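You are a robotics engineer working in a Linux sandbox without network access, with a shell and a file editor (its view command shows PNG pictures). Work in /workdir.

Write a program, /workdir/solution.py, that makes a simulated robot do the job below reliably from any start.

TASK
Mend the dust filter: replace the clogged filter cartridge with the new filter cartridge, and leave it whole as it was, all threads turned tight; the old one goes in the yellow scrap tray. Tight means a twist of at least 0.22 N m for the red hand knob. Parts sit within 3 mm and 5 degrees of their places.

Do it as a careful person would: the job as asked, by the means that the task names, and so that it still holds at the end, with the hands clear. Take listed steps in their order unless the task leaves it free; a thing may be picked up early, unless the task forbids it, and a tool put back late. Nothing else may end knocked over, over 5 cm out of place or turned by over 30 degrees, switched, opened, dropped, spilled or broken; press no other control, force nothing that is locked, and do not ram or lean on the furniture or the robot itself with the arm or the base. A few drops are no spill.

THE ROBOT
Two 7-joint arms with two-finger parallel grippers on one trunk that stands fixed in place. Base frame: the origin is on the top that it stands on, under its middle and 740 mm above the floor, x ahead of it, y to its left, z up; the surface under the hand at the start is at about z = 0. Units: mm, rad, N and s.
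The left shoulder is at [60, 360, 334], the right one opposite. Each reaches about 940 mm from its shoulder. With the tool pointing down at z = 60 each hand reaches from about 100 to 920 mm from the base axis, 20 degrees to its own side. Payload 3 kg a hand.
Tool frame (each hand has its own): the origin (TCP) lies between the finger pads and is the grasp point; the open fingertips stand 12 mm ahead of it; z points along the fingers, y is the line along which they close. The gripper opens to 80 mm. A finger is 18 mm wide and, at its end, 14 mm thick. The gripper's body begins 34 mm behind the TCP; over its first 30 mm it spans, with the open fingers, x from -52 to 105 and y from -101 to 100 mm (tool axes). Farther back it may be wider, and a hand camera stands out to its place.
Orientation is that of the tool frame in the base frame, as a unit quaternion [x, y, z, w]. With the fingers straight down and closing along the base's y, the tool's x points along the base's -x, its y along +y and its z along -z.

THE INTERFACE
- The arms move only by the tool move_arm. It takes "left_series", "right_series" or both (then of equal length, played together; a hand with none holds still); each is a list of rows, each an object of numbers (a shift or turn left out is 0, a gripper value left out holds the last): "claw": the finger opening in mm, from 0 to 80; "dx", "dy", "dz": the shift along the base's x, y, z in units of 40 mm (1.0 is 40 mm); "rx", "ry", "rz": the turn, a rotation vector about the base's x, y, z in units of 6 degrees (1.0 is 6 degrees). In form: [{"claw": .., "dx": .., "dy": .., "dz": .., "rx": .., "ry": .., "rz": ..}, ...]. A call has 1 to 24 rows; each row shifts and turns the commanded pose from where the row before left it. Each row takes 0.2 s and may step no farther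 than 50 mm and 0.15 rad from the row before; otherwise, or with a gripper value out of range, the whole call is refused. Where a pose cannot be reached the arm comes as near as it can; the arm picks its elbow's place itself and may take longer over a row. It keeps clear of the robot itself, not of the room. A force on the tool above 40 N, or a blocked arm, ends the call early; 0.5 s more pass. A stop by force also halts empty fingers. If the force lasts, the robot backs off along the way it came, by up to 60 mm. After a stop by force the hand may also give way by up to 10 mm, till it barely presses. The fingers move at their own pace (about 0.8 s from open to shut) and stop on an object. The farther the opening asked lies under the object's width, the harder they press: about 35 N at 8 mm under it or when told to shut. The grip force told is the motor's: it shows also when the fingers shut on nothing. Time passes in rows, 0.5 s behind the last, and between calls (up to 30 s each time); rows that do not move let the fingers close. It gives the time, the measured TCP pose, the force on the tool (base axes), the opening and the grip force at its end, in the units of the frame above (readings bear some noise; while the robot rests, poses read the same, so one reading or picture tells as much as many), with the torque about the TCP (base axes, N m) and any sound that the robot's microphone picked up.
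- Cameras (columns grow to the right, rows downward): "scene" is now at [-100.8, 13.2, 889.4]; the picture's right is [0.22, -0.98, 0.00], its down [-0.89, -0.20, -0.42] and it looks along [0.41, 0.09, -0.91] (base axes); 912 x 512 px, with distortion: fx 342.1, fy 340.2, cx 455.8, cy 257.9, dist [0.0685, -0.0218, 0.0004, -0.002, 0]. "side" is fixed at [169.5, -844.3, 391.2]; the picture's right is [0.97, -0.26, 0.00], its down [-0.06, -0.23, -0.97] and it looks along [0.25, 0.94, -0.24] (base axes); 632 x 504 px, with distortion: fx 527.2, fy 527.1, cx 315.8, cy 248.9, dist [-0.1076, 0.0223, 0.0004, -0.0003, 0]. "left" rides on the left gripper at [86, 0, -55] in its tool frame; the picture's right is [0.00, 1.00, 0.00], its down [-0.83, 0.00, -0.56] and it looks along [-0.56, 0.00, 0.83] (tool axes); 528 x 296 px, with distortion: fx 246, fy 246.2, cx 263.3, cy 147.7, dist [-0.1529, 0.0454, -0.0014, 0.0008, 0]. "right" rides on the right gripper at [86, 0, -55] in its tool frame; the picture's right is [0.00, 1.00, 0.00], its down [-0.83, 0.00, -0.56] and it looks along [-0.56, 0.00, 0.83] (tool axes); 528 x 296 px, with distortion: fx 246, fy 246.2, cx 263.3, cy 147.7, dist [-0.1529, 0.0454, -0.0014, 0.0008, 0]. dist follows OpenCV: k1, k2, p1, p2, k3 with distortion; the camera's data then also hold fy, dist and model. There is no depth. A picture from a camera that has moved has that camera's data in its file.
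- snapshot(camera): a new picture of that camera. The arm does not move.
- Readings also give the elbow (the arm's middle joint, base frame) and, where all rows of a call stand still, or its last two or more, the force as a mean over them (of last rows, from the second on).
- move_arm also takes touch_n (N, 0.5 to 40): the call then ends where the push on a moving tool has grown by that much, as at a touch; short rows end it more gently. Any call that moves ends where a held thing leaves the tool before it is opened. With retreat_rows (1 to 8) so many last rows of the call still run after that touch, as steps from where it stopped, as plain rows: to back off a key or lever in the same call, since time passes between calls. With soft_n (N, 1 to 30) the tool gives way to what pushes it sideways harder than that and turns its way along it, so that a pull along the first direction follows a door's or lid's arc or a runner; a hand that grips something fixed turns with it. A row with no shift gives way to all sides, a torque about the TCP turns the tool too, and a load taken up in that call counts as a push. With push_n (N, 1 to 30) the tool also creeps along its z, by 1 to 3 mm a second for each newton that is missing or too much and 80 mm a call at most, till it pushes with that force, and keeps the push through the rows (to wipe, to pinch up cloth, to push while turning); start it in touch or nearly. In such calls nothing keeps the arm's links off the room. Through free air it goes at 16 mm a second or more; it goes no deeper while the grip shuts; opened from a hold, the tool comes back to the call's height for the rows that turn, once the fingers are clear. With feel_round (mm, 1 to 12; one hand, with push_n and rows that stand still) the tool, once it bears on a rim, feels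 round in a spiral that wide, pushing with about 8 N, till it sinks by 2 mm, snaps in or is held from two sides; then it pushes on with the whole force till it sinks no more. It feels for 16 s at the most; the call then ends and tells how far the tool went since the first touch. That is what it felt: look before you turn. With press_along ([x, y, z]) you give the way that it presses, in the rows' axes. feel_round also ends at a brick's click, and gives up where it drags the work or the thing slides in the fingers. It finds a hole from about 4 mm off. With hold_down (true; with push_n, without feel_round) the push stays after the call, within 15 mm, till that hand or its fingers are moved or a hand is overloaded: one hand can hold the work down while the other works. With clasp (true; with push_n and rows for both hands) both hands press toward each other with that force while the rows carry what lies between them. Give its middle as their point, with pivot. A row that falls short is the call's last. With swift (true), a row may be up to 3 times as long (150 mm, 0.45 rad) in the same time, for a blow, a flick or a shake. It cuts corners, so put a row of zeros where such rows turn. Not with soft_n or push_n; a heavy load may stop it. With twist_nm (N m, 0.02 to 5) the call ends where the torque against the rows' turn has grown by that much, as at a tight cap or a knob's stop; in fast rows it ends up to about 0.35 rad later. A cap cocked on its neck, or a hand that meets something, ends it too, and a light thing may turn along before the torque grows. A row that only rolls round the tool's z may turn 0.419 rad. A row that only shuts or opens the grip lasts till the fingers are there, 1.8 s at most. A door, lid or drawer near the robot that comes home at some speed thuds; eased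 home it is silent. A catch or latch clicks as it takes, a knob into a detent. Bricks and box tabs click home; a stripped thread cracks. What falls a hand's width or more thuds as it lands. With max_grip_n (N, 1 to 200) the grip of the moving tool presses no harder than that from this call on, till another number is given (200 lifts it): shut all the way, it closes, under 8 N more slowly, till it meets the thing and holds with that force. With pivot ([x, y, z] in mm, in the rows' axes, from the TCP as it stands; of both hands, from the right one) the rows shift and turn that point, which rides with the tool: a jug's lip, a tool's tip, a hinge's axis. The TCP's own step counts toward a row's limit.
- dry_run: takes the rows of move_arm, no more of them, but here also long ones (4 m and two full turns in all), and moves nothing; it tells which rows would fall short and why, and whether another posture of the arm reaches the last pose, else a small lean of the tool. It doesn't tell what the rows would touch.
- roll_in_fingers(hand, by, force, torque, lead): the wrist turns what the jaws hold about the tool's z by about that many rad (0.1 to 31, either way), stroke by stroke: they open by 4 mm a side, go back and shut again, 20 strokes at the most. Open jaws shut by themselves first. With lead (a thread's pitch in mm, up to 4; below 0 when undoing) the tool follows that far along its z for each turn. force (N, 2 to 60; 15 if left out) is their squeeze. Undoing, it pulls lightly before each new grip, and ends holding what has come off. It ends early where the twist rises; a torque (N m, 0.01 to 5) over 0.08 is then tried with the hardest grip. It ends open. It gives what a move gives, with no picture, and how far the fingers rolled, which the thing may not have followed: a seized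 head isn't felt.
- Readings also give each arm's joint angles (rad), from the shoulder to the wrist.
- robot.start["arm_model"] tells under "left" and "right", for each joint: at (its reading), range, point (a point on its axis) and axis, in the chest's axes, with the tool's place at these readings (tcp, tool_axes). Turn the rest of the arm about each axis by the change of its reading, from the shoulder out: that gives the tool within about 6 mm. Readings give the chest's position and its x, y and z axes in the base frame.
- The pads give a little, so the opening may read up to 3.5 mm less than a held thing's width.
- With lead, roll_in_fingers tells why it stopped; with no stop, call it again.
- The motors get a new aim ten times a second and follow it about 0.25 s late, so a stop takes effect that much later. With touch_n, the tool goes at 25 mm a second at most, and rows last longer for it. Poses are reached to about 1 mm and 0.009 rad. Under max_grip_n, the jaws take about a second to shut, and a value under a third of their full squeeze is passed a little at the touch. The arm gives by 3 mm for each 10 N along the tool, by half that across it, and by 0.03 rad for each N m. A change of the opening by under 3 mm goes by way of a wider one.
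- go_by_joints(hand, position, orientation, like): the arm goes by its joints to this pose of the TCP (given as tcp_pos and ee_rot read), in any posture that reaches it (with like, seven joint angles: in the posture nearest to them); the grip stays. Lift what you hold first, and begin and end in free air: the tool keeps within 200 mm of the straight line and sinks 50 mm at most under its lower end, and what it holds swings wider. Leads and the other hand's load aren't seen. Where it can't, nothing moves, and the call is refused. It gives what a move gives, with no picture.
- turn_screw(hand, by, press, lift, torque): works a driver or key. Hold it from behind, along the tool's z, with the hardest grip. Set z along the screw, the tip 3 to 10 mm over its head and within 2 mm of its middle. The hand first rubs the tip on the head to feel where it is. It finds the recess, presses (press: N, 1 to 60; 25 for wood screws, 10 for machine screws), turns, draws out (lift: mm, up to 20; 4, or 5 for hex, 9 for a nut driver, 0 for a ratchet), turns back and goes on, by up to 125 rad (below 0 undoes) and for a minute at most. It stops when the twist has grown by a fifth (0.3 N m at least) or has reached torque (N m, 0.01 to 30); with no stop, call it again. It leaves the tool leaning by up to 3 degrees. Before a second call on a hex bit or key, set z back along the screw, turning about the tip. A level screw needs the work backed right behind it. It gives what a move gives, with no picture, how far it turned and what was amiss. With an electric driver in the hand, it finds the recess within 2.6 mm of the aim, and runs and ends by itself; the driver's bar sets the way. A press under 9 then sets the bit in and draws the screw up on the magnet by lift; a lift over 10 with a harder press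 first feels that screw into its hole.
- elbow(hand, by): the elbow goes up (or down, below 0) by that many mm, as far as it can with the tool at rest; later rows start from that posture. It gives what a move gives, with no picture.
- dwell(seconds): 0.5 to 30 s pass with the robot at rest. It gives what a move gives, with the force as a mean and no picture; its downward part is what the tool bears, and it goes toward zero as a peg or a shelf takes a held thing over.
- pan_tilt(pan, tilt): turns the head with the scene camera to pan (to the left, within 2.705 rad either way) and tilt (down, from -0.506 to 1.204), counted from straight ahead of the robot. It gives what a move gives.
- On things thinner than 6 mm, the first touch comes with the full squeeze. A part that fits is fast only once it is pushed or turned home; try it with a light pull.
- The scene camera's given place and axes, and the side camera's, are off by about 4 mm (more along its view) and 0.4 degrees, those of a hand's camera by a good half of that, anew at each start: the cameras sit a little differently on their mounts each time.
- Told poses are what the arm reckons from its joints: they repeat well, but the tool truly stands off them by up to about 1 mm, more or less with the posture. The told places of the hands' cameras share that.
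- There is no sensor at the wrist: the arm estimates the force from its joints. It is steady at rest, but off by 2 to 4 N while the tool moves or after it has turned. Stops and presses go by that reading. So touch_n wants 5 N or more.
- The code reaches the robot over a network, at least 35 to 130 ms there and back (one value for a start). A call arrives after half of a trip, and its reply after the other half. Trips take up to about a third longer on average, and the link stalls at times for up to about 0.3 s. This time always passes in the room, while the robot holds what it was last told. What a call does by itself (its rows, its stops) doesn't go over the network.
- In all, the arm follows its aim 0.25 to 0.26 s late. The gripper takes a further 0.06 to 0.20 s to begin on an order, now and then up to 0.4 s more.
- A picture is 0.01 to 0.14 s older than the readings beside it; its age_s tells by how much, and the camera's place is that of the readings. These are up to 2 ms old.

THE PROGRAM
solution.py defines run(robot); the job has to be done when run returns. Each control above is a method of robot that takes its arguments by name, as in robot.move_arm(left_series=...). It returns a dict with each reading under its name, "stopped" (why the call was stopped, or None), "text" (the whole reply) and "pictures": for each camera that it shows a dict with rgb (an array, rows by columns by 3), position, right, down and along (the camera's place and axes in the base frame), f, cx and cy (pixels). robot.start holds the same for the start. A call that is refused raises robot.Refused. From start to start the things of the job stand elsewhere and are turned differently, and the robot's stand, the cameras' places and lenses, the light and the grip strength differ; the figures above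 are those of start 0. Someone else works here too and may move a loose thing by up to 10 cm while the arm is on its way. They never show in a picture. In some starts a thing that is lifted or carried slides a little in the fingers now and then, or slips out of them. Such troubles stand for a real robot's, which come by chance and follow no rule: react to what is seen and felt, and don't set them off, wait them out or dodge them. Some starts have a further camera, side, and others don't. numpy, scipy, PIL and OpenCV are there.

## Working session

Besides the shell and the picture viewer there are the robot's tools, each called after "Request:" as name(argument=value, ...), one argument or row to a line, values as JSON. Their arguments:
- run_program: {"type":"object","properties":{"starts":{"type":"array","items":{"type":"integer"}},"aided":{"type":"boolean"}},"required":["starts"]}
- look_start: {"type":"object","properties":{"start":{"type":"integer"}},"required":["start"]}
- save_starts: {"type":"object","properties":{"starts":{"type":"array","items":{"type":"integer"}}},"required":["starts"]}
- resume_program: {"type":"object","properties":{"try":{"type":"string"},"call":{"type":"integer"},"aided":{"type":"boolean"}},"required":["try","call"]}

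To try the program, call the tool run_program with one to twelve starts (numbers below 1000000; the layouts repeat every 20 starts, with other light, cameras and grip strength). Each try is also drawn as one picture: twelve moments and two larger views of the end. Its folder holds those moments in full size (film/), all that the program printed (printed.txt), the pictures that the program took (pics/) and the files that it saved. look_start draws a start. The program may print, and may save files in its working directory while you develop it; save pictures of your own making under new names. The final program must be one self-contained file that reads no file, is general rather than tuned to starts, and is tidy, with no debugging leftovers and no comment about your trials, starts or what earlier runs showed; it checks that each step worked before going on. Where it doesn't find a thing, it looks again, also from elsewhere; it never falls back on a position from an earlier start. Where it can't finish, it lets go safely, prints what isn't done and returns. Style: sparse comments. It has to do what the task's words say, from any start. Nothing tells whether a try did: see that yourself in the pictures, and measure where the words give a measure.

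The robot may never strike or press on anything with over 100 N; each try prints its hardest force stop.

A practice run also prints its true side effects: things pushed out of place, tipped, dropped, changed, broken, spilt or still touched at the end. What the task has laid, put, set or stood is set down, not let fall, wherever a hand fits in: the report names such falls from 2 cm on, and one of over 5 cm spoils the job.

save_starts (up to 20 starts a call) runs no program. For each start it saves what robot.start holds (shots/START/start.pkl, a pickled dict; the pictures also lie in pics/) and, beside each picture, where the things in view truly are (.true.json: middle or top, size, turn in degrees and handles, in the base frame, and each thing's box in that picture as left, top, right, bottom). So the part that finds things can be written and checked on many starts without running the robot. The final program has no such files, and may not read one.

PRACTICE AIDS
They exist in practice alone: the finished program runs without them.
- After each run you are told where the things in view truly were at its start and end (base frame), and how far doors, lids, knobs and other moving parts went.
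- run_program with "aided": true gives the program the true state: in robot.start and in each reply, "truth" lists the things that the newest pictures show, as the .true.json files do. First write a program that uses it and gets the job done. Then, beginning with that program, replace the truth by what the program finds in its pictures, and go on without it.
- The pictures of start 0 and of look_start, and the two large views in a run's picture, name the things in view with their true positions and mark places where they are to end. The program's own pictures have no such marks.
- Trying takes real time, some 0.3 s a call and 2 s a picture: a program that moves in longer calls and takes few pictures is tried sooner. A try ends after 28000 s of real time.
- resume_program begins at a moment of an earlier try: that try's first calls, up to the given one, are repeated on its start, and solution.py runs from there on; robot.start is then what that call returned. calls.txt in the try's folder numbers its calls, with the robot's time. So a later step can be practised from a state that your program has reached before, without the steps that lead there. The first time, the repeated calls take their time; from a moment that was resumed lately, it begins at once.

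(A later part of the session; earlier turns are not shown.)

Request:
run_program(
  starts=[1,3,7,9,10,11,12,13,14,15],
  aided=true,
)

```text
start 1: the program ran to its end; ended at 255 s after 142 calls; force stops 0; side effects: none; picture: runs/026_start1/film.png
truly, at the start (base frame, mm): new filter cartridge middle [278.0, -199.0, 38.0], turned 142.0 degrees; filter bowl middle [327.0, -88.0, 94.0], turned -90.0 degrees; red hand knob middle [327.0, -89.0, 160.0], turned -90.0 degrees; clogged filter cartridge middle [327.0, -88.0, 78.0], turned -90.0 degrees; tray top [180.0, 151.0, 4.0], turned -62.0 degrees; leaflet middle [600.0, -138.0, 133.0], turned -94.0 degrees
truly, at the end (base frame, mm): new filter cartridge middle [278.0, -199.0, 38.0], turned 142.0 degrees; filter bowl middle [168.0, -68.0, 54.0], turned -4.0 degrees; red hand knob middle [2.0, -156.0, 15.0], turned -116.0 degrees; clogged filter cartridge middle [178.0, 152.0, 42.0], turned -98.0 degrees; tray top [180.0, 151.0, 4.0], turned -62.0 degrees
Trying again: the knob slipped out of the fingers (injected).
Trying again: the bowl slipped out of the fingers.
Stopped: no hand gets at the knob. Not done: stand the knob and the bowl ready; fit the new cartridge; put the bowl back; screw the knob on and tighten it; clear the hands.

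start 3: the program ran to its end; ended at 135 s after 63 calls; force stops 0; side effects: none; picture: runs/026_start3/film.png
truly, at the start (base frame, mm): new filter cartridge middle [193.0, -229.0, 38.0], turned 124.0 degrees; filter bowl middle [277.0, -88.0, 94.0], turned -90.0 degrees; red hand knob middle [277.0, -89.0, 160.0], turned -90.0 degrees; clogged filter cartridge middle [277.0, -88.0, 78.0], turned -90.0 degrees; tray top [139.0, 177.0, 4.0], turned -52.0 degrees; leaflet middle [531.0, -177.0, 133.0], turned -95.0 degrees
truly, at the end (base frame, mm): new filter cartridge middle [193.0, -229.0, 38.0], turned 124.0 degrees; filter bowl middle [277.0, -88.0, 94.0], turned -90.0 degrees; red hand knob middle [376.0, 152.0, 12.0], turned -158.0 degrees; clogged filter cartridge middle [277.0, -88.0, 78.0], turned -90.0 degrees; tray top [139.0, 177.0, 4.0], turned -52.0 degrees; yellow scrap tray middle [139.0, 177.0, 18.0], turned -52.0 degrees; leaflet middle [531.0, -177.0, 133.0], turned -95.0 degrees
Traceback (most recent call last):
  File "solution.py", line 1397, in run
    job.persist(step)
    ~~~~~~~~~~~^^^^^^
  File "solution.py", line 756, in persist
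    step()
    ~~~~^^
  File "solution.py", line 1326, in take_knob_off
    return self.put_down(hand, self.parking(hand, 0, hand.pose[3] - 90))
           ~~~~~~~~~~~~~^^^^^^^^^^^^^^^^^^^^^^^^^^^^^^^^^^^^^^^^^^^^^^^^
  File "solution.py", line 1132, in put_down
    self.release(hand, floor)
    ~~~~~~~~~~~~^^^^^^^^^^^^^
  File "solution.py", line 1121, in release
    hand.go(*[clear] * lying, raised(clear, 45), step=20)
             ~~~~~~~~^~~~~~~
TypeError: can't multiply sequence by non-int of type 'numpy.bool'

start 7: the program ran to its end; ended at 305 s after 168 calls; force stops 0; side effects: none; picture: runs/026_start7/film.png
truly, at the start (base frame, mm): new filter cartridge middle [314.0, -463.0, 38.0], turned -164.0 degrees; filter bowl middle [327.0, -88.0, 94.0], turned -90.0 degrees; red hand knob middle [327.0, -89.0, 160.0], turned -90.0 degrees; clogged filter cartridge middle [327.0, -88.0, 78.0], turned -90.0 degrees; tray top [238.0, 159.0, 4.0], turned -67.0 degrees; leaflet middle [596.0, -63.0, 133.0], turned -87.0 degrees
truly, at the end (base frame, mm): new filter cartridge middle [327.0, -88.0, 78.0], turned -156.0 degrees; filter bowl middle [327.0, -87.0, 94.0], turned -61.0 degrees; red hand knob middle [449.0, -388.0, 12.0], turned 48.0 degrees; clogged filter cartridge middle [236.0, 159.0, 42.0], turned -100.0 degrees; tray top [238.0, 159.0, 4.0], turned -67.0 degrees; leaflet middle [597.0, -63.0, 133.0], turned -87.0 degrees
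Trying again: the knob slipped out of the fingers (injected).
Trying again: the bowl slipped out of the fingers (injected).
Traceback (most recent call last):
  File "solution.py", line 1397, in run
    job.persist(step)
    ~~~~~~~~~~~^^^^^^
  File "solution.py", line 756, in persist
    step()
    ~~~~^^
  File "solution.py", line 1343, in put_knob_on
    self.thread_on(knob, THREAD_TOP, yaw)
    ~~~~~~~~~~~~~~^^^^^^^^^^^^^^^^^^^^^^^
  File "solution.py", line 1225, in thread_on
    hand, end = self.fetch(part, self.bench.unit + rest * UP, hands, end_yaw)
                ~~~~~~~~~~^^^^^^^^^^^^^^^^^^^^^^^^^^^^^^^^^^^^^^^^^^^^^^^^^^^
  File "solution.py", line 1197, in fetch
    self.set_aside(part)
    ~~~~~~~~~~~~~~^^^^^^
  File "solution.py", line 1147, in set_aside
    self.put_down(hand, self.parking(hand, lean, pose[3], bool(hold.side)))
    ~~~~~~~~~~~~~^^^^^^^^^^^^^^^^^^^^^^^^^^^^^^^^^^^^^^^^^^^^^^^^^^^^^^^^^^
  File "solution.py", line 1132, in put_down
    self.release(hand, floor)
    ~~~~~~~~~~~~^^^^^^^^^^^^^
  File "solution.py", line 1121, in release
    hand.go(*[clear] * lying, raised(clear, 45), step=20)
             ~~~~~~~~^~~~~~~
TypeError: can't multiply sequence by non-int of type 'numpy.bool'

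start 9: the program ran to its end; ended at 532 s after 302 calls; force stops 0; side effects: df old was dropped, not set down; picture: runs/026_start9/film.png
truly, at the start (base frame, mm): new filter cartridge middle [337.0, -219.0, 38.0], turned -62.0 degrees; filter bowl middle [327.0, 12.0, 94.0], turned -90.0 degrees; red hand knob middle [327.0, 11.0, 160.0], turned -90.0 degrees; clogged filter cartridge middle [327.0, 12.0, 78.0], turned -90.0 degrees; tray top [219.0, 235.0, 4.0], turned -128.0 degrees; leaflet middle [588.0, -43.0, 133.0], turned -98.0 degrees
truly, at the end (base frame, mm): new filter cartridge middle [337.0, -219.0, 38.0], turned -62.0 degrees; filter bowl middle [167.0, -66.0, 54.0], turned 34.0 degrees; red hand knob middle [183.0, 57.0, 12.0], turned 157.0 degrees; clogged filter cartridge middle [176.0, 224.0, 32.0], turned -124.0 degrees; tray top [219.0, 235.0, 4.0], turned -128.0 degrees; yellow scrap tray middle [219.0, 235.0, 18.0], turned -128.0 degrees; leaflet middle [588.0, -43.0, 133.0], turned -98.0 degrees
Trying again: the knob slipped out of the fingers (injected).
Trying again: the clogged cartridge slipped out of the fingers (injected).
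Trying again: the right hand did not get through.
Trying again: no hand could take the knob where it was.
Trying again: the knob does not stand upright yet.
Trying again: the knob does not stand upright yet.
Traceback (most recent call last):
  File "solution.py", line 1397, in run
    job.persist(step)
    ~~~~~~~~~~~^^^^^^
  File "solution.py", line 756, in persist
    step()
    ~~~~^^
  File "solution.py", line 740, in <lambda>
    ('stand the knob and the bowl ready', lambda: self.tidy(self.knob, self.bowl)),
                                                  ~~~~~~~~~^^^^^^^^^^^^^^^^^^^^^^
  File "solution.py", line 1155, in tidy
    self.set_aside(part)
    ~~~~~~~~~~~~~~^^^^^^
  File "solution.py", line 1147, in set_aside
    self.put_down(hand, self.parking(hand, lean, pose[3], bool(hold.side)))
    ~~~~~~~~~~~~~^^^^^^^^^^^^^^^^^^^^^^^^^^^^^^^^^^^^^^^^^^^^^^^^^^^^^^^^^^
  File "solution.py", line 1132, in put_down
    self.release(hand, floor)
    ~~~~~~~~~~~~^^^^^^^^^^^^^
  File "solution.py", line 1121, in release
    hand.go(*[clear] * lying, raised(clear, 45), step=20)
             ~~~~~~~~^~~~~~~
TypeError: can't multiply sequence by non-int of type 'numpy.bool'

start 10: the program ran to its end; ended at 160 s after 81 calls; force stops 0; side effects: none; picture: runs/026_start10/film.png
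truly, at the start (base frame, mm): new filter cartridge middle [97.0, -99.0, 38.0], turned 117.0 degrees; filter bowl middle [227.0, -38.0, 94.0], turned -90.0 degrees; red hand knob middle [227.0, -39.0, 160.0], turned -90.0 degrees; clogged filter cartridge middle [227.0, -38.0, 78.0], turned -90.0 degrees; tray top [296.0, 260.0, 4.0], turned -75.0 degrees; leaflet middle [495.0, -80.0, 133.0], turned -89.0 degrees; yellow scrap tray middle [296.0, 260.0, 18.0], turned -75.0 degrees
truly, at the end (base frame, mm): new filter cartridge middle [97.0, -99.0, 38.0], turned 117.0 degrees; filter bowl middle [227.0, -38.0, 94.0], turned -90.0 degrees; red hand knob middle [168.0, 141.0, 12.0], turned 173.0 degrees; clogged filter cartridge middle [227.0, -38.0, 78.0], turned -90.0 degrees; tray top [296.0, 260.0, 4.0], turned -75.0 degrees; yellow scrap tray middle [296.0, 260.0, 18.0], turned -75.0 degrees; leaflet middle [495.0, -80.0, 133.0], turned -89.0 degrees
Traceback (most recent call last):
  File "solution.py", line 1397, in run
    job.persist(step)
    ~~~~~~~~~~~^^^^^^
  File "solution.py", line 756, in persist
    step()
    ~~~~^^
  File "solution.py", line 1326, in take_knob_off
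    return self.put_down(hand, self.parking(hand, 0, hand.pose[3] - 90))
           ~~~~~~~~~~~~~^^^^^^^^^^^^^^^^^^^^^^^^^^^^^^^^^^^^^^^^^^^^^^^^
  File "solution.py", line 1132, in put_down
    self.release(hand, floor)
    ~~~~~~~~~~~~^^^^^^^^^^^^^
  File "solution.py", line 1121, in release
    hand.go(*[clear] * lying, raised(clear, 45), step=20)
             ~~~~~~~~^~~~~~~
TypeError: can't multiply sequence by non-int of type 'numpy.bool'

start 11: the program ran to its end; ended at 136 s after 63 calls; force stops 0; side effects: none; picture: runs/026_start11/film.png
truly, at the start (base frame, mm): new filter cartridge middle [256.0, -353.0, 38.0], turned -157.0 degrees; filter bowl middle [327.0, -38.0, 94.0], turned -90.0 degrees; red hand knob middle [327.0, -39.0, 160.0], turned -90.0 degrees; clogged filter cartridge middle [327.0, -38.0, 78.0], turned -90.0 degrees; tray top [362.0, 262.0, 4.0], turned -121.0 degrees; leaflet middle [600.0, 9.0, 133.0], turned -91.0 degrees; yellow scrap tray middle [362.0, 262.0, 18.0], turned -121.0 degrees
truly, at the end (base frame, mm): new filter cartridge middle [256.0, -353.0, 38.0], turned -157.0 degrees; filter bowl middle [327.0, -38.0, 94.0], turned -90.0 degrees; red hand knob middle [208.0, 63.0, 12.0], turned 75.0 degrees; clogged filter cartridge middle [327.0, -38.0, 78.0], turned -90.0 degrees; tray top [362.0, 262.0, 4.0], turned -121.0 degrees; yellow scrap tray middle [362.0, 262.0, 18.0], turned -121.0 degrees; leaflet middle [600.0, 9.0, 133.0], turned -91.0 degrees
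Traceback (most recent call last):
  File "solution.py", line 1397, in run
    job.persist(step)
    ~~~~~~~~~~~^^^^^^
  File "solution.py", line 756, in persist
    step()
    ~~~~^^
  File "solution.py", line 1326, in take_knob_off
    return self.put_down(hand, self.parking(hand, 0, hand.pose[3] - 90))
           ~~~~~~~~~~~~~^^^^^^^^^^^^^^^^^^^^^^^^^^^^^^^^^^^^^^^^^^^^^^^^
  File "solution.py", line 1132, in put_down
    self.release(hand, floor)
    ~~~~~~~~~~~~^^^^^^^^^^^^^
  File "solution.py", line 1121, in release
    hand.go(*[clear] * lying, raised(clear, 45), step=20)
             ~~~~~~~~^~~~~~~
TypeError: can't multiply sequence by non-int of type 'numpy.bool'

start 12: the program ran to its end; ended at 132 s after 58 calls; force stops 0; side effects: none; picture: runs/026_start12/film.png
truly, at the start (base frame, mm): new filter cartridge middle [43.0, -160.0, 38.0], turned 171.0 degrees; filter bowl middle [327.0, -88.0, 94.0], turned -90.0 degrees; red hand knob middle [327.0, -89.0, 160.0], turned -90.0 degrees; clogged filter cartridge middle [327.0, -88.0, 78.0], turned -90.0 degrees; tray top [246.0, 157.0, 4.0], turned -60.0 degrees; leaflet middle [583.0, -216.0, 133.0], turned -94.0 degrees
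truly, at the end (base frame, mm): new filter cartridge middle [43.0, -160.0, 38.0], turned 171.0 degrees; filter bowl middle [327.0, -88.0, 94.0], turned -90.0 degrees; red hand knob middle [183.0, -9.0, 12.0], turned 152.0 degrees; clogged filter cartridge middle [327.0, -88.0, 78.0], turned -90.0 degrees; tray top [246.0, 157.0, 4.0], turned -60.0 degrees; yellow scrap tray middle [246.0, 157.0, 18.0], turned -60.0 degrees; leaflet middle [583.0, -216.0, 133.0], turned -94.0 degrees
Traceback (most recent call last):
  File "solution.py", line 1397, in run
    job.persist(step)
    ~~~~~~~~~~~^^^^^^
  File "solution.py", line 756, in persist
    step()
    ~~~~^^
  File "solution.py", line 1326, in take_knob_off
    return self.put_down(hand, self.parking(hand, 0, hand.pose[3] - 90))
           ~~~~~~~~~~~~~^^^^^^^^^^^^^^^^^^^^^^^^^^^^^^^^^^^^^^^^^^^^^^^^
  File "solution.py", line 1132, in put_down
    self.release(hand, floor)
    ~~~~~~~~~~~~^^^^^^^^^^^^^
  File "solution.py", line 1121, in release
    hand.go(*[clear] * lying, raised(clear, 45), step=20)
             ~~~~~~~~^~~~~~~
TypeError: can't multiply sequence by non-int of type 'numpy.bool'

start 13: the program ran to its end; ended at 390 s after 216 calls; force stops 0; side effects: none; picture: runs/026_start13/film.png
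truly, at the start (base frame, mm): new filter cartridge middle [265.0, -215.0, 38.0], turned 87.0 degrees; filter bowl middle [327.0, -88.0, 94.0], turned -90.0 degrees; red hand knob middle [327.0, -89.0, 160.0], turned -90.0 degrees; clogged filter cartridge middle [327.0, -88.0, 78.0], turned -90.0 degrees; tray top [232.0, 179.0, 4.0], turned -83.0 degrees; leaflet middle [614.0, -76.0, 133.0], turned -89.0 degrees
truly, at the end (base frame, mm): new filter cartridge middle [265.0, -215.0, 38.0], turned 87.0 degrees; filter bowl middle [166.0, -8.0, 54.0], turned -29.0 degrees; red hand knob middle [446.0, -450.0, 12.0], turned -118.0 degrees; clogged filter cartridge middle [232.0, 181.0, 42.0], turned -113.0 degrees; tray top [232.0, 179.0, 4.0], turned -83.0 degrees; leaflet middle [614.0, -76.0, 133.0], turned -89.0 degrees
Trying again: the knob slipped out of the fingers (injected).
Trying again: the knob does not stand upright yet.
Trying again: the knob does not stand upright yet.
Traceback (most recent call last):
  File "solution.py", line 1397, in run
    job.persist(step)
    ~~~~~~~~~~~^^^^^^
  File "solution.py", line 756, in persist
    step()
    ~~~~^^
  File "solution.py", line 740, in <lambda>
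    ('stand the knob and the bowl ready', lambda: self.tidy(self.knob, self.bowl)),
                                                  ~~~~~~~~~^^^^^^^^^^^^^^^^^^^^^^
  File "solution.py", line 1155, in tidy
    self.set_aside(part)
    ~~~~~~~~~~~~~~^^^^^^
  File "solution.py", line 1147, in set_aside
    self.put_down(hand, self.parking(hand, lean, pose[3], bool(hold.side)))
    ~~~~~~~~~~~~~^^^^^^^^^^^^^^^^^^^^^^^^^^^^^^^^^^^^^^^^^^^^^^^^^^^^^^^^^^
  File "solution.py", line 1132, in put_down
    self.release(hand, floor)
    ~~~~~~~~~~~~^^^^^^^^^^^^^
  File "solution.py", line 1121, in release
    hand.go(*[clear] * lying, raised(clear, 45), step=20)
             ~~~~~~~~^~~~~~~
TypeError: can't multiply sequence by non-int of type 'numpy.bool'

start 14: the program ran to its end; ended at 131 s after 61 calls; force stops 0; side effects: none; picture: runs/026_start14/film.png
truly, at the start (base frame, mm): new filter cartridge middle [129.0, -172.0, 38.0], turned -140.0 degrees; filter bowl middle [277.0, -88.0, 94.0], turned -90.0 degrees; red hand knob middle [277.0, -89.0, 160.0], turned -90.0 degrees; clogged filter cartridge middle [277.0, -88.0, 78.0], turned -90.0 degrees; tray top [134.0, 102.0, 4.0], turned -86.0 degrees; leaflet middle [549.0, -112.0, 133.0], turned -89.0 degrees
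truly, at the end (base frame, mm): new filter cartridge middle [129.0, -172.0, 38.0], turned -140.0 degrees; filter bowl middle [277.0, -88.0, 94.0], turned -90.0 degrees; red hand knob middle [299.0, 151.0, 12.0], turned -128.0 degrees; clogged filter cartridge middle [277.0, -88.0, 78.0], turned -90.0 degrees; tray top [134.0, 102.0, 4.0], turned -86.0 degrees; yellow scrap tray middle [134.0, 102.0, 18.0], turned -86.0 degrees; leaflet middle [549.0, -112.0, 133.0], turned -89.0 degrees
Traceback (most recent call last):
  File "solution.py", line 1397, in run
    job.persist(step)
    ~~~~~~~~~~~^^^^^^
  File "solution.py", line 756, in persist
    step()
    ~~~~^^
  File "solution.py", line 1326, in take_knob_off
    return self.put_down(hand, self.parking(hand, 0, hand.pose[3] - 90))
           ~~~~~~~~~~~~~^^^^^^^^^^^^^^^^^^^^^^^^^^^^^^^^^^^^^^^^^^^^^^^^
  File "solution.py", line 1132, in put_down
    self.release(hand, floor)
    ~~~~~~~~~~~~^^^^^^^^^^^^^
  File "solution.py", line 1121, in release
    hand.go(*[clear] * lying, raised(clear, 45), step=20)
             ~~~~~~~~^~~~~~~
TypeError: can't multiply sequence by non-int of type 'numpy.bool'

start 15: the program ran to its end; ended at 572 s after 337 calls; force stops 0; side effects: df old was dropped, not set down; picture: runs/026_start15/film.png
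truly, at the start (base frame, mm): new filter cartridge middle [322.0, -315.0, 38.0], turned 29.0 degrees; filter bowl middle [327.0, 12.0, 94.0], turned -90.0 degrees; red hand knob middle [327.0, 11.0, 160.0], turned -90.0 degrees; clogged filter cartridge middle [327.0, 12.0, 78.0], turned -90.0 degrees; tray top [379.0, 308.0, 4.0], turned -59.0 degrees; leaflet middle [605.0, 40.0, 133.0], turned -86.0 degrees
truly, at the end (base frame, mm): new filter cartridge middle [327.0, 12.0, 78.0], turned 29.0 degrees; filter bowl middle [327.0, 12.0, 94.0], turned -78.0 degrees; red hand knob middle [228.0, 197.0, 12.0], turned -40.0 degrees; clogged filter cartridge middle [382.0, 314.0, 42.0], turned -87.0 degrees; tray top [379.0, 308.0, 4.0], turned -59.0 degrees; yellow scrap tray middle [379.0, 308.0, 18.0], turned -59.0 degrees; leaflet middle [605.0, 40.0, 133.0], turned -86.0 degrees
Trying again: the knob slipped out of the fingers (injected).
Trying again: the bowl slipped out of the fingers (injected).
Trying again: the clogged cartridge slipped out of the fingers (injected).
Trying again: no hand could take the knob where it was.
Trying again: the bowl slipped out of the fingers (injected).
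Trying again: no hand could take the knob where it was.
Traceback (most recent call last):
  File "solution.py", line 1397, in run
    job.persist(step)
    ~~~~~~~~~~~^^^^^^
  File "solution.py", line 756, in persist
    step()
    ~~~~^^
  File "solution.py", line 1343, in put_knob_on
    self.thread_on(knob, THREAD_TOP, yaw)
    ~~~~~~~~~~~~~~^^^^^^^^^^^^^^^^^^^^^^^
  File "solution.py", line 1225, in thread_on
    hand, end = self.fetch(part, self.bench.unit + rest * UP, hands, end_yaw)
                ~~~~~~~~~~^^^^^^^^^^^^^^^^^^^^^^^^^^^^^^^^^^^^^^^^^^^^^^^^^^^
  File "solution.py", line 1197, in fetch
    self.set_aside(part)
    ~~~~~~~~~~~~~~^^^^^^
  File "solution.py", line 1147, in set_aside
    self.put_down(hand, self.parking(hand, lean, pose[3], bool(hold.side)))
    ~~~~~~~~~~~~~^^^^^^^^^^^^^^^^^^^^^^^^^^^^^^^^^^^^^^^^^^^^^^^^^^^^^^^^^^
  File "solution.py", line 1132, in put_down
    self.release(hand, floor)
    ~~~~~~~~~~~~^^^^^^^^^^^^^
  File "solution.py", line 1121, in release
    hand.go(*[clear] * lying, raised(clear, 45), step=20)
             ~~~~~~~~^~~~~~~
TypeError: can't multiply sequence by non-int of type 'numpy.bool'
```

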